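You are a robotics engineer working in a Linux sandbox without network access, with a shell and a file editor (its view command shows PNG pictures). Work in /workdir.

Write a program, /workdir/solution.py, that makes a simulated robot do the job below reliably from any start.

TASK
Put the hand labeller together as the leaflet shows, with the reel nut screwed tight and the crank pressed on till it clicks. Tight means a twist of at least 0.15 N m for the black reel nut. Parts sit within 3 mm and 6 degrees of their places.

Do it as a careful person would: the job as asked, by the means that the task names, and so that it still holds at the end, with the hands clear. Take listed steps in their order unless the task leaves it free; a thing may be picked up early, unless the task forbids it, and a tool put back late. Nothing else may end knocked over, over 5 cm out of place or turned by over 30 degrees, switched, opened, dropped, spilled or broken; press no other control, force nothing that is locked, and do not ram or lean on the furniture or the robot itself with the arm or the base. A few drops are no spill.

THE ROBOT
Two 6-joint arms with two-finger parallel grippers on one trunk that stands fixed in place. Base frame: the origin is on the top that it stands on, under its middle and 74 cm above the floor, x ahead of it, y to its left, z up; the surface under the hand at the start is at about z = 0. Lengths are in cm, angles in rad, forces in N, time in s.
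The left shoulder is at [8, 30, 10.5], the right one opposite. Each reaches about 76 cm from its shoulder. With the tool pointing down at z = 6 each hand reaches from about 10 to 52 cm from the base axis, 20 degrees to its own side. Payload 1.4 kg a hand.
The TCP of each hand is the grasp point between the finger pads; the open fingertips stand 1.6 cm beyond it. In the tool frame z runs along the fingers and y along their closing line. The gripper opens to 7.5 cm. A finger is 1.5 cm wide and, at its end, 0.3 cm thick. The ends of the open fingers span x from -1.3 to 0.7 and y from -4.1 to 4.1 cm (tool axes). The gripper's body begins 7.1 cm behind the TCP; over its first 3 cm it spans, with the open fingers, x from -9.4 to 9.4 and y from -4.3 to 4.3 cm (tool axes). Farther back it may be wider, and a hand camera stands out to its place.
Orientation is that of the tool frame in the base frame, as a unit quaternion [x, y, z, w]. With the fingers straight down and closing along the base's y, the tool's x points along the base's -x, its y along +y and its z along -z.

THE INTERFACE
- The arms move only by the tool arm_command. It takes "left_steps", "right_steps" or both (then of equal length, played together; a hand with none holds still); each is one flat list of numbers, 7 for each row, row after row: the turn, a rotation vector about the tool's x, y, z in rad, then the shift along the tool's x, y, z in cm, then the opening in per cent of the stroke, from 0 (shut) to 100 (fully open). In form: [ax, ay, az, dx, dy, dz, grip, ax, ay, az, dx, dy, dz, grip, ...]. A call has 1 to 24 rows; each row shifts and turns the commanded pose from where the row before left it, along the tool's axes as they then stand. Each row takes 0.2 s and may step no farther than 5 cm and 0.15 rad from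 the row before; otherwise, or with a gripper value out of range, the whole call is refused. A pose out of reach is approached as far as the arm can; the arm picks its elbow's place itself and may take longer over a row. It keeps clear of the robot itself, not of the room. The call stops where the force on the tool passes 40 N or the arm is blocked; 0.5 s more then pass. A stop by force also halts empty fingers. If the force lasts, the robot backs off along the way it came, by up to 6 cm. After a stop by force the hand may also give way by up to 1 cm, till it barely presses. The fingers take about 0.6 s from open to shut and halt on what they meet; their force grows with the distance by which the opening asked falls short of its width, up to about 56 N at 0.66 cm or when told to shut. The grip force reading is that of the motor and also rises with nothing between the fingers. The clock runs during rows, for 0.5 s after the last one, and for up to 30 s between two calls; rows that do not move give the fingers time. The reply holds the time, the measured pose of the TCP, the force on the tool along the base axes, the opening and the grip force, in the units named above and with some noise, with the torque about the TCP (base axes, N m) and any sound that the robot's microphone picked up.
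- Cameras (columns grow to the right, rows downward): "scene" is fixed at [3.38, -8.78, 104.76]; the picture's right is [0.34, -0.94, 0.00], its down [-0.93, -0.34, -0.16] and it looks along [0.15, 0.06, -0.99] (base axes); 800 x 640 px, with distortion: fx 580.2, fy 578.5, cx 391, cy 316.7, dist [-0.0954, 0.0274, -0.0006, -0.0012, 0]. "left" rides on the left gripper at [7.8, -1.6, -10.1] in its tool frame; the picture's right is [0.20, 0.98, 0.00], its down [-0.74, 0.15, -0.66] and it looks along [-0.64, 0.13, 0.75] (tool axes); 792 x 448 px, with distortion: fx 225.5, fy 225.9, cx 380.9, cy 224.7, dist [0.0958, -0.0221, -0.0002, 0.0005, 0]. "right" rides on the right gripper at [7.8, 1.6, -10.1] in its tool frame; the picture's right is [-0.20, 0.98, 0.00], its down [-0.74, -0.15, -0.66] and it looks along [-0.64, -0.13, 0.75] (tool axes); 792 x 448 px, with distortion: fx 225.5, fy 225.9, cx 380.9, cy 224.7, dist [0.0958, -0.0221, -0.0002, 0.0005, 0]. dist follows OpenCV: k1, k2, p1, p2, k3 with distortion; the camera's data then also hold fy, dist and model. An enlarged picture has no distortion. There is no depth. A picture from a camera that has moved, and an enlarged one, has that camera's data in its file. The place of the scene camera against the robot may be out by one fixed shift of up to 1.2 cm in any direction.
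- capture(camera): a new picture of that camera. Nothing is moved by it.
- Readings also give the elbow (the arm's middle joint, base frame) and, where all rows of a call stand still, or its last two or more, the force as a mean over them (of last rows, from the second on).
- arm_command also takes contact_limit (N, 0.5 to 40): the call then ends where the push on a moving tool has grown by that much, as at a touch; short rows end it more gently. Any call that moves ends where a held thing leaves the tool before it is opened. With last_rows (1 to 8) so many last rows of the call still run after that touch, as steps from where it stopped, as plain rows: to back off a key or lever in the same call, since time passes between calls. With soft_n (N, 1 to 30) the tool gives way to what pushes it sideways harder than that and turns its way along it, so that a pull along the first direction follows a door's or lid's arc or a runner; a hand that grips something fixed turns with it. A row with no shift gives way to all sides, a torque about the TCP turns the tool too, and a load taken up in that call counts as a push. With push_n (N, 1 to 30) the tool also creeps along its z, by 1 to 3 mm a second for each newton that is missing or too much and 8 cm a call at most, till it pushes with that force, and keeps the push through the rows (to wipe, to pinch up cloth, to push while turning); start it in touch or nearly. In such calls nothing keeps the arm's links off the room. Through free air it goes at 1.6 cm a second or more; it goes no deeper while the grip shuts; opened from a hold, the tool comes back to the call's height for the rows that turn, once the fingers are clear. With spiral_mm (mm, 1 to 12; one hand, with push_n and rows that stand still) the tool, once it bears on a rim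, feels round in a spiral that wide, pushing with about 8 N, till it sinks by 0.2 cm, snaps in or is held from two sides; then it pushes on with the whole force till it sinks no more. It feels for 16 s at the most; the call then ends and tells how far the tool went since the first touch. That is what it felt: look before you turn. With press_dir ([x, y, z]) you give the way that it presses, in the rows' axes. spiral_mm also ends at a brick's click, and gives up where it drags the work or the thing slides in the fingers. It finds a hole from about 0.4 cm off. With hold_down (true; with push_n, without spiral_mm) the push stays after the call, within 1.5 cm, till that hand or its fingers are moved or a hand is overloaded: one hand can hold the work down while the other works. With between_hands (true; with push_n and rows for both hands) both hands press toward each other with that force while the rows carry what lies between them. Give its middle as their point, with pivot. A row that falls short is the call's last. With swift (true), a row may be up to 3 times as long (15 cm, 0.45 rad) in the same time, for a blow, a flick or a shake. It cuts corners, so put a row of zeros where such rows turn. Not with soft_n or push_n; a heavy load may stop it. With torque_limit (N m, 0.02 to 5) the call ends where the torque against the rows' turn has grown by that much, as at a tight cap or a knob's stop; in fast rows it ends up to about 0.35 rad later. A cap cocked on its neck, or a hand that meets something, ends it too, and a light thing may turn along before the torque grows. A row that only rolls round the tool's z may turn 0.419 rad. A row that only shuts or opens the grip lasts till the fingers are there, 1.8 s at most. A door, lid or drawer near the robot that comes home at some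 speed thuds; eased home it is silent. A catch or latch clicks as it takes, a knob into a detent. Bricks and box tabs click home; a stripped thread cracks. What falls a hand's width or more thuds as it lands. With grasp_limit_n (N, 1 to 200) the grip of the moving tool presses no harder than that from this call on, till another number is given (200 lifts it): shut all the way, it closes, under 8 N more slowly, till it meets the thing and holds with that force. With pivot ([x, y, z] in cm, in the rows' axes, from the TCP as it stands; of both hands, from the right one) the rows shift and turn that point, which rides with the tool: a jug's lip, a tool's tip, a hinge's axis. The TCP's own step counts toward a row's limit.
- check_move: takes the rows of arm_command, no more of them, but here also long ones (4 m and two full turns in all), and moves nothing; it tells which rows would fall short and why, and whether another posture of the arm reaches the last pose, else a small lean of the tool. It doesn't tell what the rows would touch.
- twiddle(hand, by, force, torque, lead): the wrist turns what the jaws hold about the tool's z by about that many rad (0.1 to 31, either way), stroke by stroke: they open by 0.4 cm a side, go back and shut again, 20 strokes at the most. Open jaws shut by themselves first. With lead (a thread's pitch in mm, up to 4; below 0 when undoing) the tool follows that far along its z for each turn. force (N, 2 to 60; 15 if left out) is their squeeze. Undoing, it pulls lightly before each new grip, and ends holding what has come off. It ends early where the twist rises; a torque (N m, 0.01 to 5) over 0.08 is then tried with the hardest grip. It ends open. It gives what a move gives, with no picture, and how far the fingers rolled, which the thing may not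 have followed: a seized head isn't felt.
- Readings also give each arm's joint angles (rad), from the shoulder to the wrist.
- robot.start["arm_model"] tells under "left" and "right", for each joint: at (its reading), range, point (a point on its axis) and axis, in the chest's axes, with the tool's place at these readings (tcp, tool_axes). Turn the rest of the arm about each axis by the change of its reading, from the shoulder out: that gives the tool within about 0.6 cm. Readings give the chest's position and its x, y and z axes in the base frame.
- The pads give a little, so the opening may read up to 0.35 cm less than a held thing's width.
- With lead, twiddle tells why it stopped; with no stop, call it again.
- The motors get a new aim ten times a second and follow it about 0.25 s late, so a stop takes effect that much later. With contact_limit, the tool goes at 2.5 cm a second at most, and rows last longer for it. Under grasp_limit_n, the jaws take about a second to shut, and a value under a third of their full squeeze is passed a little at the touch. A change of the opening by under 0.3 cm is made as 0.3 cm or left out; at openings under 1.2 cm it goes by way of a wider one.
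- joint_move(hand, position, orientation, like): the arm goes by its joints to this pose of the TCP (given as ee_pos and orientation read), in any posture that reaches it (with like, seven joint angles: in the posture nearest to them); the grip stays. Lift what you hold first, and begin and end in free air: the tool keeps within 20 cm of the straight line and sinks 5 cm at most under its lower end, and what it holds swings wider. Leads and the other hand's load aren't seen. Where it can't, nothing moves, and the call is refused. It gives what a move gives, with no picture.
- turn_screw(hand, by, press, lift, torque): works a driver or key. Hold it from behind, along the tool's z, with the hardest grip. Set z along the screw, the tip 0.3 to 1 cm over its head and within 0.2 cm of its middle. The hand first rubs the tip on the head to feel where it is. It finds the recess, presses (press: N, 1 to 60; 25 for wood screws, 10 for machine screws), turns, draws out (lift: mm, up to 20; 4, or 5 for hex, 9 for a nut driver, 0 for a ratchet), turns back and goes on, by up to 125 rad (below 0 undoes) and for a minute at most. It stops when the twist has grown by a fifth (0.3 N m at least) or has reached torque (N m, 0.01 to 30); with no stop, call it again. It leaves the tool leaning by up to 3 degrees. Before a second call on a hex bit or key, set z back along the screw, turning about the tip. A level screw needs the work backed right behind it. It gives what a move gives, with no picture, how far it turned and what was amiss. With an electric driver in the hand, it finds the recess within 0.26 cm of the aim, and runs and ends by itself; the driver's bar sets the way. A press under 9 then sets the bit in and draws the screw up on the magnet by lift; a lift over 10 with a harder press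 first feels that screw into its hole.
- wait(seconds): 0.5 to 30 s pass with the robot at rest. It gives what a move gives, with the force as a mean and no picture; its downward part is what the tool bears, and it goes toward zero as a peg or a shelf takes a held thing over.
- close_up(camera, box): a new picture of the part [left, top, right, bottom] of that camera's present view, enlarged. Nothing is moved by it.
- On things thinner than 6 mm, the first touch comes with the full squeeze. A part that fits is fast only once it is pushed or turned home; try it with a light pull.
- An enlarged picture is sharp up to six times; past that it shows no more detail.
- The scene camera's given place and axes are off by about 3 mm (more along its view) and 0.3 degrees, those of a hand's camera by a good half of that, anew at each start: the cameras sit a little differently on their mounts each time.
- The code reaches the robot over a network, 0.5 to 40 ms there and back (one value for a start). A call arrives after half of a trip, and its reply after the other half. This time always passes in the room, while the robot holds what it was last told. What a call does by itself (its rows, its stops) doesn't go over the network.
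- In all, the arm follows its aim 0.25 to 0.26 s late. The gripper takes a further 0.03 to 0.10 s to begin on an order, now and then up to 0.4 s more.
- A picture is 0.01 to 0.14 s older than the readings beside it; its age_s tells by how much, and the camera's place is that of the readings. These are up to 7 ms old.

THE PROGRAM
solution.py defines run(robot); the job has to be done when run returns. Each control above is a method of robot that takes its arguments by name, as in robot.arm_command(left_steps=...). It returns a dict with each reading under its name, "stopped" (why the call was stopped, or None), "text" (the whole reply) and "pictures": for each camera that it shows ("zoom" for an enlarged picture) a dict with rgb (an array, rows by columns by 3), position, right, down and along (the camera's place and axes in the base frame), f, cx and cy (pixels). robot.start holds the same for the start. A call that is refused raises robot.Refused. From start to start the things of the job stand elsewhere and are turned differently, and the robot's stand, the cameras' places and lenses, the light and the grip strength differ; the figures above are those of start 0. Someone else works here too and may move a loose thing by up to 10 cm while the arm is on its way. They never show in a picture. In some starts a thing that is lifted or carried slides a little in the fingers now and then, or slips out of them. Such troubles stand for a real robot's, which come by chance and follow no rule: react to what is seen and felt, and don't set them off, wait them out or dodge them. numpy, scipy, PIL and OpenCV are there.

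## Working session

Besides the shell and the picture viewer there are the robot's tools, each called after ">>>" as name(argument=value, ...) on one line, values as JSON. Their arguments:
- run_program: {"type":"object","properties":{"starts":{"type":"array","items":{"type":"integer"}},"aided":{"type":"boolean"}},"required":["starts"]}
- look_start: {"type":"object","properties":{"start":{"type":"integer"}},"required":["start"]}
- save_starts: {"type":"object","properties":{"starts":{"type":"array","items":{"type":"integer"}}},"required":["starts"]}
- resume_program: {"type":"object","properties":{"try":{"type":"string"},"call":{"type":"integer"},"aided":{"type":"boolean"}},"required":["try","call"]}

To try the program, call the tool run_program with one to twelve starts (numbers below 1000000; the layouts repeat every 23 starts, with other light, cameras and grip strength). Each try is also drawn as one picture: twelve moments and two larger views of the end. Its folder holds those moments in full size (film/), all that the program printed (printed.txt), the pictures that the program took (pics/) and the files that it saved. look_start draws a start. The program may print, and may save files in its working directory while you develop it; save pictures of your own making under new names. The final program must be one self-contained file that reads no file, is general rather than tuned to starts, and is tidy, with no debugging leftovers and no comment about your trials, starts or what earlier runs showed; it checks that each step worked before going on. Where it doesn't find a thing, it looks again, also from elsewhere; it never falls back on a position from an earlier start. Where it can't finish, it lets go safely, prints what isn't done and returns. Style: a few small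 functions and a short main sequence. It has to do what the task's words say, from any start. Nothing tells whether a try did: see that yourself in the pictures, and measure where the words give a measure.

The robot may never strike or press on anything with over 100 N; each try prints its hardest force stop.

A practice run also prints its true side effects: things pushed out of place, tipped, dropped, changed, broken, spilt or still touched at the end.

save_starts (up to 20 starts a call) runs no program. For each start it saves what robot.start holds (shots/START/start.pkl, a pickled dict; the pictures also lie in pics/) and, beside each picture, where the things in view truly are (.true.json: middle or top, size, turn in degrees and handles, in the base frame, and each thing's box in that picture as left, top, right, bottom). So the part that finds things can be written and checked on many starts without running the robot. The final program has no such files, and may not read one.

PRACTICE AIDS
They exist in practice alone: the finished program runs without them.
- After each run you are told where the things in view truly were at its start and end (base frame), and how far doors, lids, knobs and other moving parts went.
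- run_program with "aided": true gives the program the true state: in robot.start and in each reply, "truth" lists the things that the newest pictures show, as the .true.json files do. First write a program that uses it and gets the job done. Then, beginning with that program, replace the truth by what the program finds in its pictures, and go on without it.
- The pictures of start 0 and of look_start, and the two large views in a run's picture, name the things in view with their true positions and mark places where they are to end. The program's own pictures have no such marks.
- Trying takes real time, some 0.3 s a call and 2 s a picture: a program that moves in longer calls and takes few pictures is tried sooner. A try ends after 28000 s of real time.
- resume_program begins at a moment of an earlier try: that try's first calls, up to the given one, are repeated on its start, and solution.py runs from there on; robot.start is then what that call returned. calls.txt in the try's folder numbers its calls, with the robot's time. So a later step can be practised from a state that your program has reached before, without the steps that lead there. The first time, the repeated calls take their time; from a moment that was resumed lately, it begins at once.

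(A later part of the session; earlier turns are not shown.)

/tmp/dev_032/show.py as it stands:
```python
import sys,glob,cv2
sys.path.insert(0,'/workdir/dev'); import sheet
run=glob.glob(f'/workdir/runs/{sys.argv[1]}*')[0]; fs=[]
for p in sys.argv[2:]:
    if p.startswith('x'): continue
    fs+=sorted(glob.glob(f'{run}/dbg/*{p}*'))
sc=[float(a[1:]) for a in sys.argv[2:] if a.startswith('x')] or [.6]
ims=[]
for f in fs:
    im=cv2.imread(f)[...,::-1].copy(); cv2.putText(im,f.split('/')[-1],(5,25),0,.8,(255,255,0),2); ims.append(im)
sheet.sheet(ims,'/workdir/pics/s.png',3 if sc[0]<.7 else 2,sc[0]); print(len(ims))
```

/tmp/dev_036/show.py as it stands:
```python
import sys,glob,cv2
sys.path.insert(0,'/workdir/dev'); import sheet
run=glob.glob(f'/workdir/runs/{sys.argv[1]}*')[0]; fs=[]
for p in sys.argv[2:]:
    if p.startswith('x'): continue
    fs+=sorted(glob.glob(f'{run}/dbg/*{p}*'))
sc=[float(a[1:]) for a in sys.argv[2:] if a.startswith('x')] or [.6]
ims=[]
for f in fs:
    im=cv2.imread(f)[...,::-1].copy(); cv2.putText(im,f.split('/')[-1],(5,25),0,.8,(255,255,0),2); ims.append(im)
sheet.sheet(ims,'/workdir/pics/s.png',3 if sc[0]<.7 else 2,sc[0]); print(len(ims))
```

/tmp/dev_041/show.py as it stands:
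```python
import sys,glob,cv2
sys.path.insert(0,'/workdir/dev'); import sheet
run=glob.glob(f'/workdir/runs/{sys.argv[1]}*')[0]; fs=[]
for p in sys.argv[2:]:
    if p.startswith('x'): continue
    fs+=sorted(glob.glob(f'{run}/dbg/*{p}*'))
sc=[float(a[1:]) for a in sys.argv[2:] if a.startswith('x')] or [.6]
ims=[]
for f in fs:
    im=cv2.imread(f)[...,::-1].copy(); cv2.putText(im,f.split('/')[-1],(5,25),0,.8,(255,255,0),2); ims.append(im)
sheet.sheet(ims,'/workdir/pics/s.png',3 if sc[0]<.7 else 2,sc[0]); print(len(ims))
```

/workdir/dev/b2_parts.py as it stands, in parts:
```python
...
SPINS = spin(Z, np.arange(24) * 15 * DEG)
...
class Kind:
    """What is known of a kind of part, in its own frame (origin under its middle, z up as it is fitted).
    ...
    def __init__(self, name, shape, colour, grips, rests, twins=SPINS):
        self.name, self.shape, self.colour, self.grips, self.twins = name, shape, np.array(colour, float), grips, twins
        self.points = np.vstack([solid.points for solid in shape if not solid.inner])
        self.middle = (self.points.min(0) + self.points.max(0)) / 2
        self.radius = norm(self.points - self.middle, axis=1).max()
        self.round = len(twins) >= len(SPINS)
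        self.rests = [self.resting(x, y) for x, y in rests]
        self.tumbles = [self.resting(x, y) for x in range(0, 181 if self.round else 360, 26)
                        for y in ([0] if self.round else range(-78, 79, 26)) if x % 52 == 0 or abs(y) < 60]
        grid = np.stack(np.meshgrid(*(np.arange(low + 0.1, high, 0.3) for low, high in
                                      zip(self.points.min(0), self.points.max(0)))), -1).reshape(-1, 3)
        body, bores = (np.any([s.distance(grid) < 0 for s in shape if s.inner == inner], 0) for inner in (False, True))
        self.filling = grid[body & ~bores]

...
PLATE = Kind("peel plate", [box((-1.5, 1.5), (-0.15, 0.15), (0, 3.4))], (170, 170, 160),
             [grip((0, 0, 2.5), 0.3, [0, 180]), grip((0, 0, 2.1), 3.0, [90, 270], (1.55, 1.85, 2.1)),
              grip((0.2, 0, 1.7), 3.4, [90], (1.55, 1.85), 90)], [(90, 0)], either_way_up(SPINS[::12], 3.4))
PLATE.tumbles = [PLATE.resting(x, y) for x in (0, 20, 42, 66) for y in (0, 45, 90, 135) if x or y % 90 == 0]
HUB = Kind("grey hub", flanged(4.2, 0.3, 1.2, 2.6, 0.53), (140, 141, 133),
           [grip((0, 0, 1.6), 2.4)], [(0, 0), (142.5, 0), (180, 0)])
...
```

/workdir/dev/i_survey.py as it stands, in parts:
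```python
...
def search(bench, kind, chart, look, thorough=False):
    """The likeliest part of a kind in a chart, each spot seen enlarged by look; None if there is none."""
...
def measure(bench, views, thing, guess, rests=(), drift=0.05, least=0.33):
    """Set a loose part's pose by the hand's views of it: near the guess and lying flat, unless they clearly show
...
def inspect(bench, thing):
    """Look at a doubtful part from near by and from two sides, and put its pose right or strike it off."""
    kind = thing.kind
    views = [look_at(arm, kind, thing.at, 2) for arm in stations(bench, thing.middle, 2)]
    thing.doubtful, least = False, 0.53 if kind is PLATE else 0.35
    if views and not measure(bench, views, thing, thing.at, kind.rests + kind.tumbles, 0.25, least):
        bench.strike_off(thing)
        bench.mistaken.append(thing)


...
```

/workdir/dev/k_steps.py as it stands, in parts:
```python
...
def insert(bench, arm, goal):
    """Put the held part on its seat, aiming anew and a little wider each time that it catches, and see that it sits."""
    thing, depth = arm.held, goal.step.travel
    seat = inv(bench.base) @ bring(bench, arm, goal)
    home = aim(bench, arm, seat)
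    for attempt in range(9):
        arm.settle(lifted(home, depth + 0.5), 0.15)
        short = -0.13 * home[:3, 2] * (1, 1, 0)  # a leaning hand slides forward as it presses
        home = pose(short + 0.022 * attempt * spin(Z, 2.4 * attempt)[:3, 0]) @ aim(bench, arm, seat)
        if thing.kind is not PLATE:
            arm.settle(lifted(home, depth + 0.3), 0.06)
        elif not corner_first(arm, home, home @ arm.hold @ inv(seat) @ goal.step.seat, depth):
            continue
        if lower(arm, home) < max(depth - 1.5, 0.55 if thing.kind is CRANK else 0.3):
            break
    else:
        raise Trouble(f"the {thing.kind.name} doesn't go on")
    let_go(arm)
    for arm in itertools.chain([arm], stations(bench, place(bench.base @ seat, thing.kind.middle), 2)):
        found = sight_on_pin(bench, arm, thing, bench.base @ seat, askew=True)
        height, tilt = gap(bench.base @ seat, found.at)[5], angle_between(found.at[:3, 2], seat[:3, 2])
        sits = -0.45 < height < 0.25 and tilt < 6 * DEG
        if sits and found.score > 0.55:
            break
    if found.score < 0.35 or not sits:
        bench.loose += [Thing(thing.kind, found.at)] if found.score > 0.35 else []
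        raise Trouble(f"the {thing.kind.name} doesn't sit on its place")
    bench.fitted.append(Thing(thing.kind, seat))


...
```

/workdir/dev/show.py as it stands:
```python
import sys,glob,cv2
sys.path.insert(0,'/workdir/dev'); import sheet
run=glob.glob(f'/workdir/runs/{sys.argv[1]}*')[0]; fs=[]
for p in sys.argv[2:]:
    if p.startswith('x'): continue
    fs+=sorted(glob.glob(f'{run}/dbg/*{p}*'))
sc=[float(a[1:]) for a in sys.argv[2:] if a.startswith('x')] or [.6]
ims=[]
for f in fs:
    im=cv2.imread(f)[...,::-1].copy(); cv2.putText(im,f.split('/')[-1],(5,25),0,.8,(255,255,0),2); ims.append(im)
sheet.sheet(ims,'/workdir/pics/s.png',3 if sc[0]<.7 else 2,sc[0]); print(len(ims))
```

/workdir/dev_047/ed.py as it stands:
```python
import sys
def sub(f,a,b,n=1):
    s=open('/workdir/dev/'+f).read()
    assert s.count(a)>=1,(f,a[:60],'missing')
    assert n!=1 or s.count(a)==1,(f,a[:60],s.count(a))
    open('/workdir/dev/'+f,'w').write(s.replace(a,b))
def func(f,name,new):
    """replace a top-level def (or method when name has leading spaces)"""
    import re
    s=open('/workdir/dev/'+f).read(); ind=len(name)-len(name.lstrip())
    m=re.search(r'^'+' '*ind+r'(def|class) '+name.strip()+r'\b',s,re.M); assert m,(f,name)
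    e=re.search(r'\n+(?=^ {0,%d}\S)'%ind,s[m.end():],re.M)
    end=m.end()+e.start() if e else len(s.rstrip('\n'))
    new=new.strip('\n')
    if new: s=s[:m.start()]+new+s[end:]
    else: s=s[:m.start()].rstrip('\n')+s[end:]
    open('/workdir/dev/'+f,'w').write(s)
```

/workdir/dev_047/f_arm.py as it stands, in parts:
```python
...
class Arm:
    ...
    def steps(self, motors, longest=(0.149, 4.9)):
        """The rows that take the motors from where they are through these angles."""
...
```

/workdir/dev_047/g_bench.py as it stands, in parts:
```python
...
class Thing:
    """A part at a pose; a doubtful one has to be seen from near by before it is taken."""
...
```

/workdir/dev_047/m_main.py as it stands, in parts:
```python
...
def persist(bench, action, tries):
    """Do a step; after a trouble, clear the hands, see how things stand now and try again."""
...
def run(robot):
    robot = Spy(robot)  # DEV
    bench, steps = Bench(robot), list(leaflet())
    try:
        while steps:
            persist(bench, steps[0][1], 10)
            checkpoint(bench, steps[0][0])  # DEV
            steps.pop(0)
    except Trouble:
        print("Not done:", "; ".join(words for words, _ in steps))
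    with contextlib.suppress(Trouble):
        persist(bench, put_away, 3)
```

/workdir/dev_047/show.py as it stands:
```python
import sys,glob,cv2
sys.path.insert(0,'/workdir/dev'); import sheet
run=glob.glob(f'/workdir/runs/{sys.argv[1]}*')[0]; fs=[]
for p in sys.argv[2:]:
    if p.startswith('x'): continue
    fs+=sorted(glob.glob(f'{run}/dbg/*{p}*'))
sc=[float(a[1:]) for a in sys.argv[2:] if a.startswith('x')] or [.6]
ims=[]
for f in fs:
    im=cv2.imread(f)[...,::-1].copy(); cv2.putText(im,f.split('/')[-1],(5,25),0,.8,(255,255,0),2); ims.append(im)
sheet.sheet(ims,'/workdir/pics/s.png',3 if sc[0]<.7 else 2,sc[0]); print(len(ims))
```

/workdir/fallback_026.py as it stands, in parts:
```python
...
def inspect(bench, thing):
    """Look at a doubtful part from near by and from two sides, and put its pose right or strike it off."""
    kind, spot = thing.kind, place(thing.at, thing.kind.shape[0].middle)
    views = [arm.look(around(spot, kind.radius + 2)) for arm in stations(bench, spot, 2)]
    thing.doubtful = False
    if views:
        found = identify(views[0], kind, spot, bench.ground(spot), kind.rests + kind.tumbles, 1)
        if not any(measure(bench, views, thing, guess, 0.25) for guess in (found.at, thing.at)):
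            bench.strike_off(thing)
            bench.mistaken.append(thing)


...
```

>>> run_program(starts=[1,3,4,6,7,10,12,14,16,20,22])

```text
start 1: the program ran to its end; ended at 371 s after 407 calls; force stops 0; side effects: none; picture: runs/049_start1/film.png
truly, at the start (base frame, cm): labeller base middle [32.8, -8.6, 4.3], turned -90.0 degrees; grey reel hub middle [41.8, 23.7, 2.1], turned -118.0 degrees; ampoule label roll middle [34.2, 9.9, 1.9], turned -90.0 degrees; red reel cover middle [24.0, 22.3, 1.5], turned 38.0 degrees; white guide roller middle [21.0, -11.4, 2.2], turned 112.0 degrees; white guide roller middle [15.3, 6.3, 1.4], turned 102.0 degrees; steel peel plate middle [45.8, -14.5, 2.5], turned -90.0 degrees; blue take-up spool middle [30.6, -39.5, 2.3], turned 58.0 degrees; black drive drum middle [44.4, -22.0, 2.8], turned 82.0 degrees; orange ampoule nest middle [18.2, -22.1, 1.3], turned 170.0 degrees; black reel nut middle [47.6, 0.8, 1.5], turned 7.0 degrees; crank middle [32.1, -32.6, 1.8], turned 26.0 degrees; labeller work board middle [34.8, -8.6, 1.0], turned -90.0 degrees; labeller leaflet middle [62.5, -7.0, 13.3], turned -90.0 degrees; red tape gun middle [24.9, 68.5, 2.9], turned 0.0 degrees
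truly, at the end (base frame, cm): labeller base middle [32.8, -8.6, 4.3], turned -90.0 degrees; grey reel hub middle [41.8, 23.7, 2.1], turned -118.0 degrees; ampoule label roll middle [34.2, 9.9, 1.9], turned -90.0 degrees; red reel cover middle [24.0, 22.3, 1.5], turned 38.0 degrees; white guide roller middle [30.9, -9.0, 3.7], turned 119.0 degrees; white guide roller middle [27.5, -5.0, 3.7], turned 117.0 degrees; steel peel plate middle [28.8, -12.2, 4.0], turned 90.0 degrees; blue take-up spool middle [30.6, -39.5, 2.3], turned 58.0 degrees; black drive drum middle [44.4, -22.0, 2.8], turned 82.0 degrees; orange ampoule nest middle [28.7, -17.8, 3.1], turned -90.0 degrees; black reel nut middle [47.6, 0.8, 1.5], turned 7.0 degrees; crank middle [32.1, -32.6, 1.8], turned 26.0 degrees
Trouble: dropped the peel plate
Trouble: dropped the peel plate

start 3: the program ran to its end; ended at 324 s after 352 calls; force stops 0; side effects: none; picture: runs/049_start3/film.png
truly, at the start (base frame, cm): labeller base middle [33.0, -2.0, 4.3], turned -90.0 degrees; grey reel hub middle [30.9, 28.1, 2.1], turned 110.0 degrees; ampoule label roll middle [45.8, 8.5, 1.9], turned -10.0 degrees; red reel cover middle [12.1, 15.1, 0.7], turned -124.0 degrees; white guide roller middle [22.0, 6.0, 2.2], turned -73.0 degrees; white guide roller middle [15.3, -12.3, 1.4], turned -51.0 degrees; steel peel plate middle [46.0, -8.0, 2.5], turned -90.0 degrees; blue take-up spool middle [32.4, -20.6, 2.3], turned -66.0 degrees; black drive drum middle [48.4, -23.6, 2.8], turned -68.0 degrees; orange ampoule nest middle [9.2, -14.0, 0.8], turned -17.0 degrees; black reel nut middle [32.5, 17.9, 1.5], turned -116.0 degrees; crank middle [31.4, -32.5, 1.8], turned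 -102.0 degrees; labeller work board middle [35.0, -2.0, 1.0], turned -90.0 degrees; labeller leaflet middle [61.9, 3.1, 13.3], turned -88.0 degrees
truly, at the end (base frame, cm): labeller base middle [33.0, -2.0, 4.3], turned -90.0 degrees; grey reel hub middle [30.9, 28.1, 2.1], turned 110.0 degrees; ampoule label roll middle [45.8, 8.5, 1.9], turned -10.0 degrees; red reel cover middle [12.1, 15.1, 0.7], turned -124.0 degrees; white guide roller middle [27.8, 1.6, 3.7], turned -57.0 degrees; white guide roller middle [31.2, -2.4, 3.7], turned -49.0 degrees; steel peel plate middle [29.0, -5.6, 4.0], turned 90.0 degrees; blue take-up spool middle [32.4, -20.6, 2.3], turned -66.0 degrees; black drive drum middle [48.4, -23.6, 2.8], turned -68.0 degrees; orange ampoule nest middle [28.9, -11.2, 3.1], turned -90.0 degrees; black reel nut middle [32.5, 17.9, 1.5], turned -116.0 degrees; crank middle [31.4, -32.5, 1.8], turned -102.0 degrees
Trouble: dropped the peel plate
Trouble: dropped the peel plate

start 4: the program ran to its end; ended at 429 s after 483 calls; force stops 0; side effects: none; picture: runs/049_start4/film.png
truly, at the start (base frame, cm): labeller base middle [32.9, -9.6, 4.3], turned -90.0 degrees; grey reel hub middle [50.3, 19.9, 2.1], turned 106.0 degrees; ampoule label roll middle [34.5, 8.9, 1.9], turned -90.0 degrees; red reel cover middle [24.3, 20.6, 1.5], turned 41.0 degrees; white guide roller middle [13.6, -7.4, 1.4], turned 14.0 degrees; white guide roller middle [29.8, -37.8, 2.2], turned 102.0 degrees; steel peel plate middle [45.9, -15.7, 2.5], turned -90.0 degrees; blue take-up spool middle [44.2, -39.6, 2.3], turned 92.0 degrees; black drive drum middle [48.2, -25.1, 2.8], turned -172.0 degrees; orange ampoule nest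 middle [20.7, -33.8, 1.6], turned 126.0 degrees; black reel nut middle [49.4, -7.3, 1.5], turned 51.0 degrees; crank middle [30.6, -27.0, 1.8], turned -106.0 degrees; labeller work board middle [34.9, -9.6, 1.0], turned -90.0 degrees; labeller leaflet middle [62.5, -12.0, 13.3], turned -90.0 degrees; red tape gun middle [24.9, 63.5, 2.9], turned 0.0 degrees
truly, at the end (base frame, cm): labeller base middle [32.9, -9.6, 4.3], turned -90.0 degrees; grey reel hub middle [50.3, 19.9, 2.1], turned 106.0 degrees; ampoule label roll middle [34.5, 8.9, 1.9], turned -90.0 degrees; red reel cover middle [24.3, 20.6, 1.5], turned 41.0 degrees; white guide roller middle [31.1, -10.0, 3.7], turned -4.0 degrees; white guide roller middle [27.7, -5.9, 3.7], turned 161.0 degrees; steel peel plate middle [28.9, -13.1, 4.0], turned 90.0 degrees; blue take-up spool middle [44.2, -39.6, 2.3], turned 92.0 degrees; black drive drum middle [48.2, -25.1, 2.8], turned -172.0 degrees; orange ampoule nest middle [28.8, -18.7, 3.1], turned -90.0 degrees; black reel nut middle [49.4, -7.3, 1.5], turned 51.0 degrees; crank middle [30.6, -27.0, 1.8], turned -106.0 degrees; red tape gun middle [24.9, 63.5, 2.9], turned 0.0 degrees
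Trouble: the arm doesn't get there
Trouble: dropped the peel plate
Trouble: dropped the peel plate

start 6: the program ran to its end; ended at 578 s after 502 calls; force stops 0; side effects: none; picture: runs/049_start6/film.png
truly, at the start (base frame, cm): labeller base middle [33.0, 8.0, 4.3], turned -90.0 degrees; grey reel hub middle [32.9, 40.4, 2.1], turned -70.0 degrees; ampoule label roll middle [34.5, 26.5, 1.9], turned -90.0 degrees; red reel cover middle [11.0, 14.7, 0.7], turned -115.0 degrees; white guide roller middle [16.1, -2.5, 1.4], turned -172.0 degrees; white guide roller middle [12.5, 1.7, 1.4], turned 33.0 degrees; steel peel plate middle [46.0, 2.0, 2.5], turned -90.0 degrees; blue take-up spool middle [47.5, -25.6, 2.1], turned -149.0 degrees; black drive drum middle [37.7, -11.7, 2.8], turned 42.0 degrees; orange ampoule nest middle [28.2, -24.2, 1.6], turned 33.0 degrees; black reel nut middle [41.9, 29.0, 1.5], turned 87.0 degrees; crank middle [30.8, -10.6, 1.8], turned -87.0 degrees; labeller work board middle [35.0, 8.0, 1.0], turned -90.0 degrees; labeller leaflet middle [62.1, 8.2, 13.3], turned -89.0 degrees
truly, at the end (base frame, cm): labeller base middle [33.0, 8.0, 4.3], turned -90.0 degrees; grey reel hub middle [32.9, 40.4, 2.1], turned -70.0 degrees; ampoule label roll middle [34.5, 26.5, 1.9], turned -90.0 degrees; red reel cover middle [11.0, 14.7, 0.7], turned -115.0 degrees; white guide roller middle [27.8, 11.6, 3.7], turned -125.0 degrees; white guide roller middle [31.2, 7.6, 3.7], turned 109.0 degrees; steel peel plate middle [29.1, 4.4, 4.0], turned 90.0 degrees; blue take-up spool middle [47.5, -25.6, 2.1], turned -149.0 degrees; black drive drum middle [37.7, -11.7, 2.8], turned 42.0 degrees; orange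 ampoule nest middle [28.9, -1.2, 3.1], turned -88.0 degrees; black reel nut middle [41.9, 29.0, 1.5], turned 87.0 degrees; crank middle [30.8, -10.6, 1.8], turned -87.0 degrees
Trouble: dropped the peel plate
Trouble: the peel plate isn't where it was
Trouble: dropped the peel plate

start 7: the program ran to its end; ended at 346 s after 288 calls; force stops 0; side effects: none; picture: runs/049_start7/film.png
truly, at the start (base frame, cm): labeller base middle [28.0, 8.0, 4.3], turned -90.0 degrees; grey reel hub middle [44.4, 38.3, 2.1], turned 142.0 degrees; ampoule label roll middle [29.5, 26.5, 1.9], turned -90.0 degrees; red reel cover middle [20.7, 38.6, 1.5], turned -166.0 degrees; white guide roller middle [11.3, -0.3, 1.4], turned -114.0 degrees; white guide roller middle [8.3, -9.4, 1.4], turned -138.0 degrees; steel peel plate middle [41.0, 2.0, 2.5], turned -90.0 degrees; blue take-up spool middle [26.8, -13.0, 2.3], turned 74.0 degrees; black drive drum middle [39.4, -3.9, 2.8], turned -96.0 degrees; orange ampoule nest middle [18.0, -15.2, 1.6], turned -3.0 degrees; black reel nut middle [43.1, 10.2, 1.5], turned -161.0 degrees; crank middle [33.6, -18.1, 1.8], turned 96.0 degrees; labeller work board middle [30.0, 8.0, 1.0], turned -90.0 degrees; labeller leaflet middle [57.5, 8.0, 13.3], turned -90.0 degrees
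truly, at the end (base frame, cm): labeller base middle [28.0, 8.0, 4.3], turned -90.0 degrees; grey reel hub middle [44.4, 38.3, 2.1], turned 142.0 degrees; ampoule label roll middle [29.5, 26.5, 1.9], turned -90.0 degrees; red reel cover middle [20.7, 38.6, 1.5], turned -166.0 degrees; white guide roller middle [26.2, 7.6, 3.7], turned -38.0 degrees; white guide roller middle [22.8, 11.6, 3.7], turned -153.0 degrees; steel peel plate middle [24.1, 4.4, 4.0], turned 90.0 degrees; blue take-up spool middle [26.8, -13.0, 2.3], turned 74.0 degrees; black drive drum middle [39.4, -3.9, 2.8], turned -96.0 degrees; orange ampoule nest middle [23.9, -1.2, 3.1], turned -90.0 degrees; black reel nut middle [43.1, 10.2, 1.5], turned -161.0 degrees; crank middle [33.6, -18.1, 1.8], turned 96.0 degrees
Trouble: dropped the peel plate
Trouble: dropped the peel plate

start 10: the program ran to its end; ended at 1162 s after 1069 calls; force stops 0; side effects: none; picture: runs/049_start10/film.png
truly, at the start (base frame, cm): labeller base middle [33.1, -10.1, 4.3], turned -90.0 degrees; grey reel hub middle [38.9, 21.4, 2.1], turned -27.0 degrees; ampoule label roll middle [39.6, 10.0, 1.9], turned 50.0 degrees; red reel cover middle [23.4, 13.2, 1.5], turned -161.0 degrees; white guide roller middle [21.7, -10.6, 2.2], turned -7.0 degrees; white guide roller middle [12.6, -16.7, 1.4], turned -79.0 degrees; steel peel plate middle [46.1, -16.2, 2.5], turned -90.0 degrees; blue take-up spool middle [38.1, -37.3, 2.3], turned -62.0 degrees; black drive drum middle [44.6, -9.9, 2.8], turned -70.0 degrees; orange ampoule nest middle [30.1, -39.6, 1.6], turned 90.0 degrees; black reel nut middle [43.7, -22.4, 1.5], turned -32.0 degrees; crank middle [41.9, -44.0, 1.5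], turned 2.0 degrees; labeller work board middle [35.1, -10.1, 1.0], turned -90.0 degrees; labeller leaflet middle [62.3, -13.3, 13.3], turned -89.0 degrees; red tape gun middle [24.9, 63.5, 2.9], turned 0.0 degrees
truly, at the end (base frame, cm): labeller base middle [33.1, -10.1, 4.3], turned -90.0 degrees; grey reel hub middle [39.0, 21.4, 2.1], turned -27.0 degrees; ampoule label roll middle [39.6, 10.0, 1.9], turned 51.0 degrees; red reel cover middle [23.4, 13.2, 1.5], turned -161.0 degrees; white guide roller middle [31.3, -10.4, 3.7], turned -8.0 degrees; white guide roller middle [27.9, -6.5, 3.7], turned -63.0 degrees; steel peel plate middle [27.3, -13.4, 3.1], turned -90.0 degrees; blue take-up spool middle [38.1, -37.3, 2.3], turned -62.0 degrees; black drive drum middle [44.6, -9.9, 2.8], turned -70.0 degrees; orange ampoule nest middle [29.0, -19.3, 3.1], turned -90.0 degrees; black reel nut middle [43.7, -22.4, 1.5], turned -32.0 degrees; crank middle [41.9, -44.0, 1.5], turned 2.0 degrees
Trouble: dropped the peel plate
Trouble: dropped the peel plate
Trouble: the peel plate isn't where it was
Trouble: the peel plate isn't where it was
Trouble: the peel plate isn't to be found
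Trouble: the peel plate isn't where it was
Trouble: the hand met something
Trouble: the hand met something
Trouble: the peel plate slipped out of the fingers

start 12: the program ran to its end; ended at 1502 s after 1338 calls; force stops 0; side effects: none; picture: runs/049_start12/film.png
truly, at the start (base frame, cm): labeller base middle [33.0, -2.0, 4.3], turned -90.0 degrees; grey reel hub middle [47.8, 26.8, 2.1], turned 29.0 degrees; ampoule label roll middle [36.0, 17.9, 1.9], turned 41.0 degrees; red reel cover middle [17.2, 5.2, 1.2], turned 123.0 degrees; white guide roller middle [8.0, 15.1, 1.4], turned -167.0 degrees; white guide roller middle [26.7, -24.6, 2.2], turned -127.0 degrees; steel peel plate middle [46.0, -8.0, 2.5], turned -90.0 degrees; blue take-up spool middle [41.1, -30.2, 2.3], turned 167.0 degrees; black drive drum middle [45.8, -19.0, 2.8], turned -5.0 degrees; orange ampoule nest middle [13.9, -16.1, 0.8], turned 17.0 degrees; black reel nut middle [47.3, 3.5, 1.5], turned -160.0 degrees; crank middle [31.9, -32.6, 1.8], turned -62.0 degrees; labeller work board middle [35.0, -2.0, 1.0], turned -90.0 degrees; labeller leaflet middle [62.0, -5.0, 13.3], turned -91.0 degrees
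truly, at the end (base frame, cm): labeller base middle [33.0, -2.0, 4.3], turned -90.0 degrees; grey reel hub middle [47.8, 26.8, 2.1], turned 29.0 degrees; ampoule label roll middle [36.0, 17.9, 1.9], turned 41.0 degrees; red reel cover middle [17.2, 5.2, 1.2], turned 123.0 degrees; white guide roller middle [27.8, 1.6, 3.7], turned 164.0 degrees; white guide roller middle [31.2, -2.4, 3.7], turned -75.0 degrees; steel peel plate middle [30.6, -6.2, 3.1], turned 2.0 degrees; blue take-up spool middle [41.1, -30.2, 2.3], turned 167.0 degrees; black drive drum middle [45.8, -19.0, 2.8], turned -5.0 degrees; orange ampoule nest middle [28.9, -11.2, 3.1], turned -90.0 degrees; black reel nut middle [47.3, 3.5, 1.5], turned -160.0 degrees; crank middle [31.9, -32.6, 1.8], turned -62.0 degrees
Trouble: dropped the peel plate
Trouble: the peel plate isn't where it was
Trouble: the peel plate isn't to be found
Trouble: dropped the peel plate
Trouble: the peel plate isn't between the fingers as it should be
Trouble: the peel plate isn't between the fingers as it should be
Trouble: the peel plate isn't between the fingers as it should be
Trouble: the peel plate isn't between the fingers as it should be
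Trouble: the peel plate isn't between the fingers as it should be
Trouble: the peel plate isn't between the fingers as it should be
Not done: fit the peel plate

start 14: the program ran to its end; ended at 696 s after 794 calls; force stops 0; side effects: none; picture: runs/049_start14/film.png
truly, at the start (base frame, cm): labeller base middle [32.6, -12.7, 4.3], turned -89.0 degrees; grey reel hub middle [47.8, 15.6, 2.1], turned 4.0 degrees; ampoule label roll middle [42.0, 5.7, 1.9], turned -158.0 degrees; red reel cover middle [17.3, 17.2, 1.3], turned 136.0 degrees; white guide roller middle [12.3, -2.6, 1.4], turned -36.0 degrees; white guide roller middle [11.8, -8.8, 1.4], turned -23.0 degrees; steel peel plate middle [45.7, -18.5, 2.5], turned -89.0 degrees; blue take-up spool middle [47.5, -40.8, 2.3], turned 38.0 degrees; black drive drum middle [46.8, -25.4, 2.8], turned -71.0 degrees; orange ampoule nest middle [23.4, -36.6, 1.6], turned -156.0 degrees; black reel nut middle [49.2, 5.1, 1.5], turned -97.0 degrees; crank middle [32.1, -44.9, 1.8], turned 1.0 degrees; labeller work board middle [34.6, -12.7, 1.0], turned -89.0 degrees; labeller leaflet middle [62.5, -12.0, 13.3], turned -90.0 degrees; red tape gun middle [24.9, 63.5, 2.9], turned 0.0 degrees
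truly, at the end (base frame, cm): labeller base middle [32.6, -12.7, 4.3], turned -89.0 degrees; grey reel hub middle [47.8, 15.6, 2.1], turned 4.0 degrees; ampoule label roll middle [42.0, 5.7, 1.9], turned -158.0 degrees; red reel cover middle [17.3, 17.2, 1.3], turned 136.0 degrees; white guide roller middle [30.7, -13.1, 3.7], turned -59.0 degrees; white guide roller middle [27.3, -9.2, 3.7], turned -52.0 degrees; steel peel plate middle [28.6, -16.4, 4.0], turned 91.0 degrees; blue take-up spool middle [47.5, -40.8, 2.3], turned 38.0 degrees; black drive drum middle [46.8, -25.4, 2.8], turned -71.0 degrees; orange ampoule nest middle [28.7, -22.0, 3.1], turned -89.0 degrees; black reel nut middle [49.2, 5.1, 1.5], turned -97.0 degrees; crank middle [32.1, -44.9, 1.8], turned 1.0 degrees
Trouble: dropped the peel plate
Trouble: dropped the peel plate
Trouble: the hand met something
Trouble: the hand met something

start 16: the program ran to its end; ended at 594 s after 613 calls; force stops 0; side effects: none; picture: runs/049_start16/film.png
truly, at the start (base frame, cm): labeller base middle [28.0, -2.0, 4.3], turned -90.0 degrees; grey reel hub middle [44.5, 28.7, 2.1], turned 64.0 degrees; ampoule label roll middle [41.3, 7.8, 1.9], turned -178.0 degrees; red reel cover middle [25.5, 29.4, 1.5], turned 20.0 degrees; white guide roller middle [13.6, 15.7, 0.9], turned 87.0 degrees; white guide roller middle [10.5, 2.5, 1.4], turned -61.0 degrees; steel peel plate middle [41.0, -8.0, 2.5], turned -90.0 degrees; blue take-up spool middle [45.6, -34.6, 2.1], turned -71.0 degrees; black drive drum middle [42.0, -16.5, 2.8], turned -115.0 degrees; orange ampoule nest middle [16.8, -4.5, 1.6], turned 111.0 degrees; black reel nut middle [31.3, 17.9, 1.5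], turned 47.0 degrees; crank middle [27.3, -35.7, 1.5], turned -160.0 degrees; labeller work board middle [30.0, -2.0, 1.0], turned -90.0 degrees; labeller leaflet middle [56.8, 0.0, 13.3], turned -90.0 degrees
truly, at the end (base frame, cm): labeller base middle [28.0, -2.0, 4.3], turned -90.0 degrees; grey reel hub middle [44.5, 28.7, 2.1], turned 64.0 degrees; ampoule label roll middle [41.3, 7.8, 1.9], turned -178.0 degrees; red reel cover middle [25.5, 29.4, 1.5], turned 20.0 degrees; white guide roller middle [22.8, 1.6, 3.7], turned -106.0 degrees; white guide roller middle [26.2, -2.4, 3.7], turned -92.0 degrees; steel peel plate middle [23.9, -5.6, 4.0], turned 90.0 degrees; blue take-up spool middle [45.6, -34.6, 2.1], turned -71.0 degrees; black drive drum middle [42.0, -16.5, 2.8], turned -115.0 degrees; orange ampoule nest middle [24.0, -11.2, 3.1], turned -90.0 degrees; black reel nut middle [31.3, 17.9, 1.5], turned 47.0 degrees; crank middle [27.3, -35.7, 1.5], turned -161.0 degrees; red tape gun middle [19.9, 73.5, 2.9], turned 0.0 degrees
Trouble: dropped the peel plate
Trouble: dropped the peel plate
Trouble: the hand met something

start 20: the program ran to its end; ended at 365 s after 371 calls; force stops 0; side effects: none; picture: runs/049_start20/film.png
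truly, at the start (base frame, cm): labeller base middle [33.0, -6.8, 4.3], turned -90.0 degrees; grey reel hub middle [38.3, 22.5, 2.1], turned 10.0 degrees; ampoule label roll middle [34.6, 11.7, 1.9], turned -90.0 degrees; red reel cover middle [12.8, -7.0, 0.7], turned 88.0 degrees; white guide roller middle [25.4, 15.6, 2.2], turned 105.0 degrees; white guide roller middle [23.4, -39.1, 2.2], turned -113.0 degrees; steel peel plate middle [46.0, -12.9, 2.5], turned -90.0 degrees; blue take-up spool middle [47.5, -32.7, 2.3], turned -90.0 degrees; black drive drum middle [47.1, 1.9, 2.8], turned -173.0 degrees; orange ampoule nest middle [29.0, -36.1, 1.6], turned 100.0 degrees; black reel nut middle [47.6, 13.2, 1.5], turned 4.0 degrees; crank middle [35.6, -38.7, 1.8], turned 5.0 degrees; labeller work board middle [35.0, -6.8, 1.0], turned -90.0 degrees; labeller leaflet middle [62.1, -7.4, 13.3], turned -90.0 degrees; red tape gun middle [24.9, 68.5, 2.9], turned 0.0 degrees
truly, at the end (base frame, cm): labeller base middle [33.0, -6.8, 4.3], turned -90.0 degrees; grey reel hub middle [38.3, 22.5, 2.1], turned 10.0 degrees; ampoule label roll middle [34.6, 11.7, 1.9], turned -90.0 degrees; red reel cover middle [12.8, -7.0, 0.7], turned 88.0 degrees; white guide roller middle [27.9, -3.2, 3.7], turned 77.0 degrees; white guide roller middle [31.2, -7.2, 3.7], turned -35.0 degrees; steel peel plate middle [29.0, -10.4, 4.0], turned 90.0 degrees; blue take-up spool middle [47.5, -32.7, 2.3], turned -90.0 degrees; black drive drum middle [47.1, 1.9, 2.8], turned -173.0 degrees; orange ampoule nest middle [28.9, -16.0, 3.1], turned -90.0 degrees; black reel nut middle [47.6, 13.2, 1.5], turned 4.0 degrees; crank middle [35.6, -38.7, 1.8], turned 5.0 degrees
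Trouble: dropped the peel plate
Trouble: dropped the peel plate

start 22: the program ran to its end; ended at 530 s after 484 calls; force stops 0; side effects: none; picture: runs/049_start22/film.png
truly, at the start (base frame, cm): labeller base middle [33.0, -7.0, 4.3], turned -90.0 degrees; grey reel hub middle [48.1, 26.6, 2.0], turned 133.0 degrees; ampoule label roll middle [48.0, 9.7, 1.9], turned 86.0 degrees; red reel cover middle [12.7, 7.5, 0.7], turned -100.0 degrees; white guide roller middle [25.3, 17.8, 2.2], turned 18.0 degrees; white guide roller middle [16.2, -12.0, 1.4], turned 23.0 degrees; steel peel plate middle [46.0, -13.0, 2.5], turned -90.0 degrees; blue take-up spool middle [45.1, -39.1, 2.3], turned 119.0 degrees; black drive drum middle [47.9, -6.8, 2.8], turned -59.0 degrees; orange ampoule nest middle [23.7, -30.2, 1.6], turned -46.0 degrees; black reel nut middle [44.3, 2.3, 1.5], turned 39.0 degrees; crank middle [31.4, -28.8, 1.8], turned -127.0 degrees; labeller work board middle [35.0, -7.0, 1.0], turned -90.0 degrees; labeller leaflet middle [62.5, -7.0, 13.3], turned -90.0 degrees; red tape gun middle [24.9, 68.5, 2.9], turned 0.0 degrees
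truly, at the end (base frame, cm): labeller base middle [33.0, -7.0, 4.3], turned -90.0 degrees; grey reel hub middle [48.1, 26.6, 2.0], turned 133.0 degrees; ampoule label roll middle [48.0, 9.7, 1.9], turned 86.0 degrees; red reel cover middle [12.7, 7.5, 0.7], turned -100.0 degrees; white guide roller middle [27.8, -3.4, 3.7], turned -14.0 degrees; white guide roller middle [31.2, -7.4, 3.7], turned -21.0 degrees; steel peel plate middle [29.0, -10.6, 4.0], turned -90.0 degrees; blue take-up spool middle [45.1, -39.1, 2.3], turned 120.0 degrees; black drive drum middle [47.9, -6.8, 2.8], turned -59.0 degrees; orange ampoule nest middle [29.0, -16.2, 3.1], turned -90.0 degrees; black reel nut middle [44.3, 2.3, 1.5], turned 39.0 degrees; crank middle [31.4, -28.8, 1.8], turned -127.0 degrees
Trouble: dropped the peel plate
Trouble: dropped the peel plate
Trouble: the peel plate doesn't sit on its place
```

```bash
cd /workdir; tail -42 runs/049_start10/log.txt | grep -v "travel\|park\|sight" | sed 's/  */ /g' | cut -c1-170 | tail -28; ls runs/049_start10/dbg | tail -8 | tr '\n' ' '
```

```text
[1013 t1085 r1546] gripped 2.88 32.6 [ 0. 0. -0. -0.09 -0. -0.2 ]
[1015 t1086 r1548] load plain 0.61 free 0.73 seen 56 w 2.88 plain [ 0. 0.02 -0.01 0.04 0.02 0.07] free [-0.01 0.01 -0.03 -0.1 0.08 0.27] 
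[1018 t1092 r1554] load plain 0.54 free 0.65 seen 65 w 2.88 plain [-0. -0. -0.01 -0.02 0.02 0.02] free [-0.02 -0.07 -0.01 -0.34 0.06 0.15] 
[1022 t1094 r1559] load plain 0.71 free 0.68 seen 63 w 2.88 plain [-0.01 -0.01 -0. -0.04 0.03 0. ] free [ 0. -0.02 0. -0.15 -0. 0.14] 
[1025 t1099 r1564] down 6 False [-0. -0.01 0. 0.04 0.05 -0.01] [0.1, -0.1, 2.9]
[1026 t1101 r1567] corner -0.07 [ 0. -0. -0.01 0.09 -0.04 0.07] [-0.9, 3.5, -1.2]
[1027 t1102 r1569] down 8 False [ 0.01 -0.04 -0.01 0.25 0.04 0.38] [-0.4, 1.1, 3.9]
[1028 t1103 r1570] eased [ 0.01 -0.03 -0. 0.15 0.03 0.47] [0.8, -0.2, -0.9]
[1029 t1105 r1573] down 8 False [ 0.01 -0.03 -0. 0.15 0.05 0.38] [-1.2, 0.1, 4.7]
[1030 t1105 r1574] eased [ 0. -0.01 -0. 0.08 0.1 0.43] [0.6, -1.6, 2.6]
[1035 t1108 r1579] load plain 0.64 free 0.62 seen 64 w 2.88 plain [-0. -0.01 -0. -0.03 0.01 -0.01] free [ 0. -0.02 0. -0.12 -0.02 0.1 ] 
[1038 t1112 r1583] down 6 False [-0. -0. -0. -0. -0.1 -0.12] [-0.9, -0.7, 0.9]
[1039 t1115 r1587] corner -0.0 [-0.01 -0.01 -0. 0.12 -0.03 0.05] [-0.7, 2.6, -0.6]
[1040 t1116 r1589] down 8 False [ 0.01 -0.04 -0.01 0.19 0.07 0.43] [0.7, 0.2, 4.2]
[1041 t1117 r1590] eased [ 0.01 -0.03 -0. 0.13 0.05 0.51] [-0.7, 0.6, -0.4]
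[1045 t1119 r1594] load plain 0.63 free 0.68 seen 66 w 2.88 plain [ 0. -0.01 0. -0.03 -0.02 -0.03] free [ 0.01 -0.03 0.01 -0.14 -0.03 0.04] 
[1048 t1124 r1598] down 6 False [ 0. -0.01 -0. 0.21 0.02 0.09] [-0.6, -1.0, 1.3]
[1049 t1126 r1600] corner -0.24 [-0.01 0. -0. -0.16 -0.05 0.04] [-1.5, 2.7, -0.4]
[1050 t1128 r1602] down 8 False [ 0.01 -0.02 -0.01 0.22 0.08 0.32] [-0.2, -0.1, 4.0]
[1051 t1128 r1604] eased [ 0.01 -0.02 -0. 0.17 0.05 0.36] [0.0, 0.6, -0.7]
[1052 t1130 r1607] down 8 False [ 0. -0.03 -0.01 0.13 0.16 0.26] [0.5, -2.4, 3.9]
[1053 t1130 r1608] eased [-0. -0.02 -0. 0.1 0.15 0.32] [0.3, -0.4, 0.8]
[1056 t1133 r1611] on pin peel plate 0.31 [-0.01 -0. 0. -0.02 0.04 -0.07] 
[1056 t1133 r1612] askew 0.49 merit 3.3 5.6 length 23 [ 0.01 -0.1 0.01 -0.05 0.07 0.06]
[1059 t1143 r1618] on pin peel plate 0.43 [-0. -0.02 -0. -0.01 0.01 -0.22] 
[1059 t1143 r1618] askew 0.28 merit 4.5 1.8 length 21 [0.06 0.06 0.01 0.08 0.1 0.04]
[1062 t1151 r1623] on pin peel plate 0.30 [-0. -0.01 0. -0.05 0. 0.13] 
[1062 t1151 r1623] askew 0.36 merit 1.4 4.2 length 28 [ 0.06 -0.03 0.01 -0.02 0.04 -0.03]
1035_base1.jpg 1035_load0.jpg 1045_base0.jpg 1045_base1.jpg 1045_load0.jpg 1056_pin0.jpg 1059_pin0.jpg 1062_pin0.jpg 
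```

```bash
cd /workdir; python3 dev/show.py 049_start10 1045_load 1056_pin 1059_pin 1062_pin x.5; grep -h "on pin peel" runs/04[1-9]*/log.txt | awk '{for(i=1;i<=NF;i++) if($i=="plate") print $(i+1)}' | sort | tr '\n' ' '
```

```text
4
0.05 0.22 0.23 0.27 0.30 0.31 0.32 0.33 0.35 0.43 0.51 0.51 0.55 0.55 0.56 0.57 0.58 0.58 0.58 0.59 0.59 0.60 0.60 0.60 0.60 0.60 0.61 0.61 0.61 0.61 0.62 0.62 0.62 0.62 0.63 0.63 0.63 0.63 0.63 0.64 0.64 0.64 0.65 0.65 0.66 0.66 0.66 0.67 0.67 0.67 0.68 0.68 0.68 0.70 0.70 0.71 0.71 0.71 0.71 0.71 0.72 0.73 0.73 0.73 0.73 0.73 0.73 0.73 0.74 0.75 0.75 0.76 0.77 0.78 
```

View /workdir/pics/s.png

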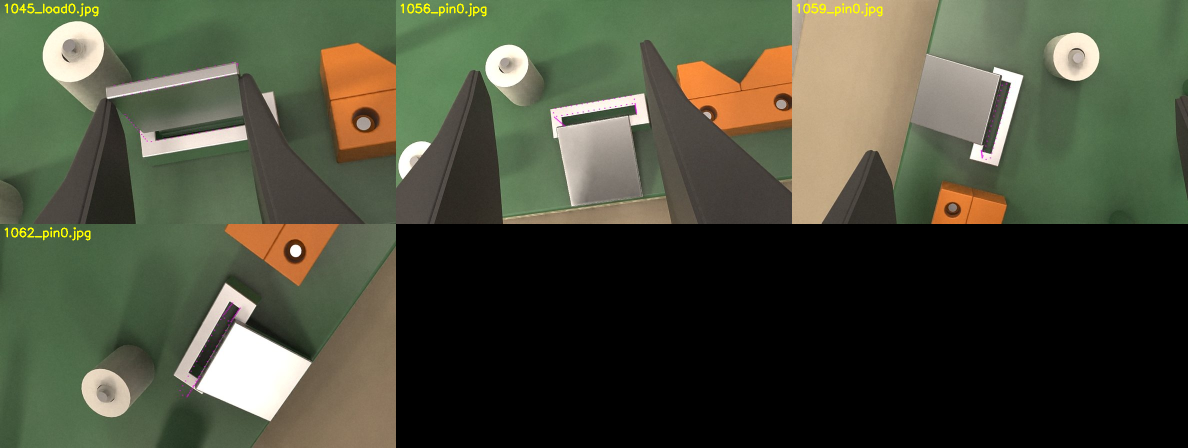

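```bash
cd /workdir; python3 - <<'E'
import glob,re,collections
S=collections.defaultdict(list)
for d in sorted(glob.glob('runs/04[1-9]*')):
    try: L=open(d+'/log.txt').read().split('\n')
    except: continue
    i=0; last=''
    while i<len(L):
        l=L[i]
        if ' down ' in l or ' eased ' in l: last='down'
        elif ' on pin ' in l and last=='down':
            seq=[]; k=re.search(r'on pin (\D+) \d',l)[1]
            while i<len(L) and re.search(' on pin | askew | travel | park ',L[i]):
                m=re.search(r'(on pin \D+|askew) (\d\.\d\d)',L[i])
                if m: seq.append(('a' if m[1]=='askew' else '')+m[2])
                i+=1
            bad='TROUBLE' in L[i] and 'sit' in L[i]
            S[k].append((float(seq[0]),d[5:],seq,bad)); last=''; continue
        elif ' plan ' in l or ' turn ' in l or ' poke ' in l: last=''
        i+=1
for k,v in S.items():
    v.sort(); print(k,len(v),'median',v[len(v)//2][0])
    for x in v[:7]:
        if x[0]<0.57: print('    ',x[1:])
E
```

```text
white roller 146 median 0.83
orange nest 73 median 0.79
peel plate 58 median 0.63
     ('049_start22', ['0.27', 'a0.36', '0.33', 'a0.34', '0.22', 'a0.43'], True)
     ('049_start10', ['0.31', 'a0.49', '0.43', 'a0.28', '0.30', 'a0.36'], False)
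     ('047_start12', ['0.32', 'a0.64', '0.23', 'a0.40', '0.05', 'a0.41'], True)
     ('045_start58', ['0.51', 'a0.64'], False)
     ('042_start51', ['0.55', 'a0.61', '0.76', 'a0.77'], False)
     ('045_start54', ['0.55', 'a0.69'], False)
     ('049_start16', ['0.56', 'a0.75', '0.71'], False)
grey hub 36 median 0.72
label roll 36 median 0.78
red cover 36 median 0.75
black nut 35 median 0.61
     ('046_start2', ['0.54', 'a0.54', '0.64', 'a0.65'], False)
     ('046_start21', ['0.54', 'a0.53', '0.64', 'a0.64'], False)
     ('042_start52', ['0.55', 'a0.53', '0.57', 'a0.59'], False)
blue spool 35 median 0.78
black drum 35 median 0.79
crank 35 median 0.67
```

```bash
cd /workdir; python3 - <<'E'
exec(open('dev/ed.py').read())
sub('k_steps.py',"""    if found.score < 0.35 or not sits:
        bench.loose += [Thing(thing.kind, found.at)] if found.score > 0.35 else []""","""    if found.score < thing.kind.least_score or not sits:
        bench.loose += [Thing(thing.kind, found.at, found.score < 0.55)] if found.score > 0.35 else []""")
sub('i_survey.py',"""    thing.doubtful, least = False, 0.53 if kind is PLATE else 0.35
    if views and not measure(bench, views, thing, thing.at, kind.rests + kind.tumbles, 0.25, least):""","""    thing.doubtful = False
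    if views and not measure(bench, views, thing, thing.at, kind.rests + kind.tumbles, 0.25, kind.least_score):""")
sub('b2_parts.py',"""        self.round = len(twins) >= len(SPINS)
""","""        self.round, self.least_score = len(twins) >= len(SPINS), 0.35
""")
sub('b2_parts.py',"""HUB = Kind(""","""PLATE.least_score = 0.53  # other straight edges easily pass for some of its own
HUB = Kind(""")
sub('m_main.py',"persist(bench, steps[0][1], 10)","persist(bench, steps[0][1], 15)")
E
n=$(grep -n "DROP" runs/049_start12/log.txt | tail -1 | cut -d: -f1); sed -n "$n,\$p" runs/049_start12/log.txt | grep "plan\|gripped\|TROUBLE\| down " | sed 's/  */ /g; s/ t[0-9]* r[0-9]*\]/]/; s/ peel plate//' | cut -c1-110 | head -40; ls runs/049_start12/dbg | grep measure | tail -12 | tr '\n' ' '
```

```text
[608] TROUBLE dropped the
[671] plan cost 23.1 right lean 82 grip 3.0 HALT [ 16.7 -12. 0.15] [ 69.3 -69.3 -69.3] tilt 25
[680] down 6 True [ 0.01 0. -0. 0.03 0.18 0.76] [-2.7, -0.7, -0.3]
[681] down 6 True [ 0.01 0.01 -0. -0.04 0.19 0.75] [0.1, -0.3, -0.7]
[683] gripped 0.0 42.2 [-0. -0.01 -0.01 -0.04 -0.28 -0.3 ]
[683] TROUBLE the isn't between the fingers as it should be
[826] plan cost 28.6 left lean 70 grip 3.0 HALT [ 13.8 -10.8 0.15] [84.9 35.2 35.2] tilt 30
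[836] down 6 True [-0. -0.01 -0. -0.03 -0.04 0.9 ] [-1.4, 2.2, -0.2]
[837] down 6 True [-0.01 -0.01 -0. 0.09 -0.22 0.94] [0.8, -0.8, 0.7]
[839] gripped 0.0 42.5 [-0.01 0.01 -0. -0.03 -0.11 -0.14]
[839] TROUBLE the isn't between the fingers as it should be
[934] plan cost 26.9 right lean 82 grip 3.0 HALT [ 16.7 -12. 0.15] [ 69.3 -69.3 -69.3] tilt 25
[945] down 6 True [ 0.01 0. -0. -0.03 0.13 0.71] [-1.8, -0.1, -0.1]
[946] down 6 True [ 0.01 -0. -0. -0.02 0.11 0.75] [-0.6, -1.0, -0.3]
[948] gripped 0.0 35.7 [ 0.01 -0. -0. -0.01 -0.28 -0.25]
[948] TROUBLE the isn't between the fingers as it should be
[1033] plan cost 30.1 right lean 82 grip 3.0 HALT [ 16.7 -12. 0.15] [ 69.3 -69.3 -69.3] tilt 24
[1040] down 6 True [ 0.01 0.01 -0. -0.08 0.17 0.78] [-0.8, -1.2, -0.3]
[1041] down 6 True [ 0.01 0.01 -0. -0.11 0.18 0.79] [1.4, -0.2, 0.2]
[1043] gripped 0.0 10.6 [ 0.01 -0.01 -0.01 -0.03 -0.13 -0.16]
[1043] TROUBLE the isn't between the fingers as it should be
[1154] plan cost 31.9 right lean 110 grip 3.0 HALT [ 27. -19.3 0.95] [90. 0. 0.] tilt 31
[1165] down 6 True [ 0. -0. -0. -0.07 0.01 0.82] [-4.1, -2.2, 0.3]
[1166] down 6 True [ 0. 0. -0. -0.07 -0.02 0.82] [-2.5, -1.2, 0.4]
[1168] gripped 0.0 41.9 [ 0. -0. -0.01 -0.15 0.05 -0.22]
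[1168] TROUBLE the isn't between the fingers as it should be
[1319] plan cost 32.5 left lean 70 grip 3.0 HALT [ 13.8 -13.8 0.15] [84.9 35.2 35.2] tilt 30
[1329] down 6 True [ 0. -0. -0. 0.05 0.04 1.04] [-1.8, 1.3, -0.8]
[1330] down 6 True [-0. 0. 0. 0.06 0.05 0.87] [-2.1, 2.2, -0.9]
[1331] down 6 True [-0. 0.01 -0. 0.02 -0.04 0.86] [-5.3, 2.9, -1.5]
[1333] gripped 0.0 37.2 [-0. 0.01 -0. -0.09 -0.21 -0.13]
[1333] TROUBLE the isn't between the fingers as it should be
1039_measure0.jpg 1076_measure0.jpg 1156_measure0.jpg 1159_measure0.jpg 1162_measure0.jpg 1192_measure0.jpg 1200_measure0.jpg 1210_measure0.jpg 1214_measure0.jpg 1323_measure0.jpg 1325_measure0.jpg 1328_measure0.jpg 
```

```bash
cd /workdir; python3 dev/show.py 049_start12 1156_measure 1162_measure 1210_measure 1214_measure 1323_measure 1328_measure x.5; grep "^\[13[23][0-9] \|^\[1214 " runs/049_start12/log.txt | grep measure | sed 's/  */ /g' | cut -c1-150
```

```text
6
[1214 t1434 r1871] measure peel plate flat 0.23 free 0.25 seen 45 sunk 0.16 [29.09 -6.06 4.01] free-flat [-0.01 -0.11 0.01 0.36 0.39 -0. ] 
[1214 t1434 r1872] measure peel plate flat 0.36 free 0.63 seen 59 sunk 0.00 [30.82 -6.07 3.04] free-flat [ 0.01 0.4 0.02 0.07 -0.08 0.58] 
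[1214 t1434 r1873] measure peel plate flat 0.04 free 0.03 seen 43 sunk 0.00 [28.45 -5.18 2.47] free-flat [-0.01 1.21 0.03 0.44 0.08 1.77] 
[1214 t1434 r1873] measure peel plate flat 0.16 free 0.06 seen 71 sunk 0.00 [27.44 -5.9 4.17] free-flat [-0. -0.28 -0. 1.31 -0.06 0.02] 
[1323 t1479 r1950] measure peel plate flat 0.61 free 0.79 seen 85 sunk 0.00 [30.88 -6.13 3.05] free-flat [ 0.01 0.41 0. 0.08 -0.02 0.56] 
[1323 t1479 r1951] measure peel plate flat 0.56 free 0.52 seen 48 sunk 0.00 [30.85 -6.36 2.87] free-flat [-0.02 0.26 -0. 0.05 0.07 0.44] 
[1325 t1481 r1953] measure peel plate flat 0.59 free 0.76 seen 71 sunk 0.00 [30.84 -6.09 3.05] free-flat [0.01 0.4 0. 0.08 0. 0.57] 
[1328 t1484 r1956] measure peel plate flat 0.54 free 0.69 seen 94 sunk 0.00 [30.89 -6.17 3.06] free-flat [ 0.01 0.4 -0. 0.07 -0.05 0.57] 
```

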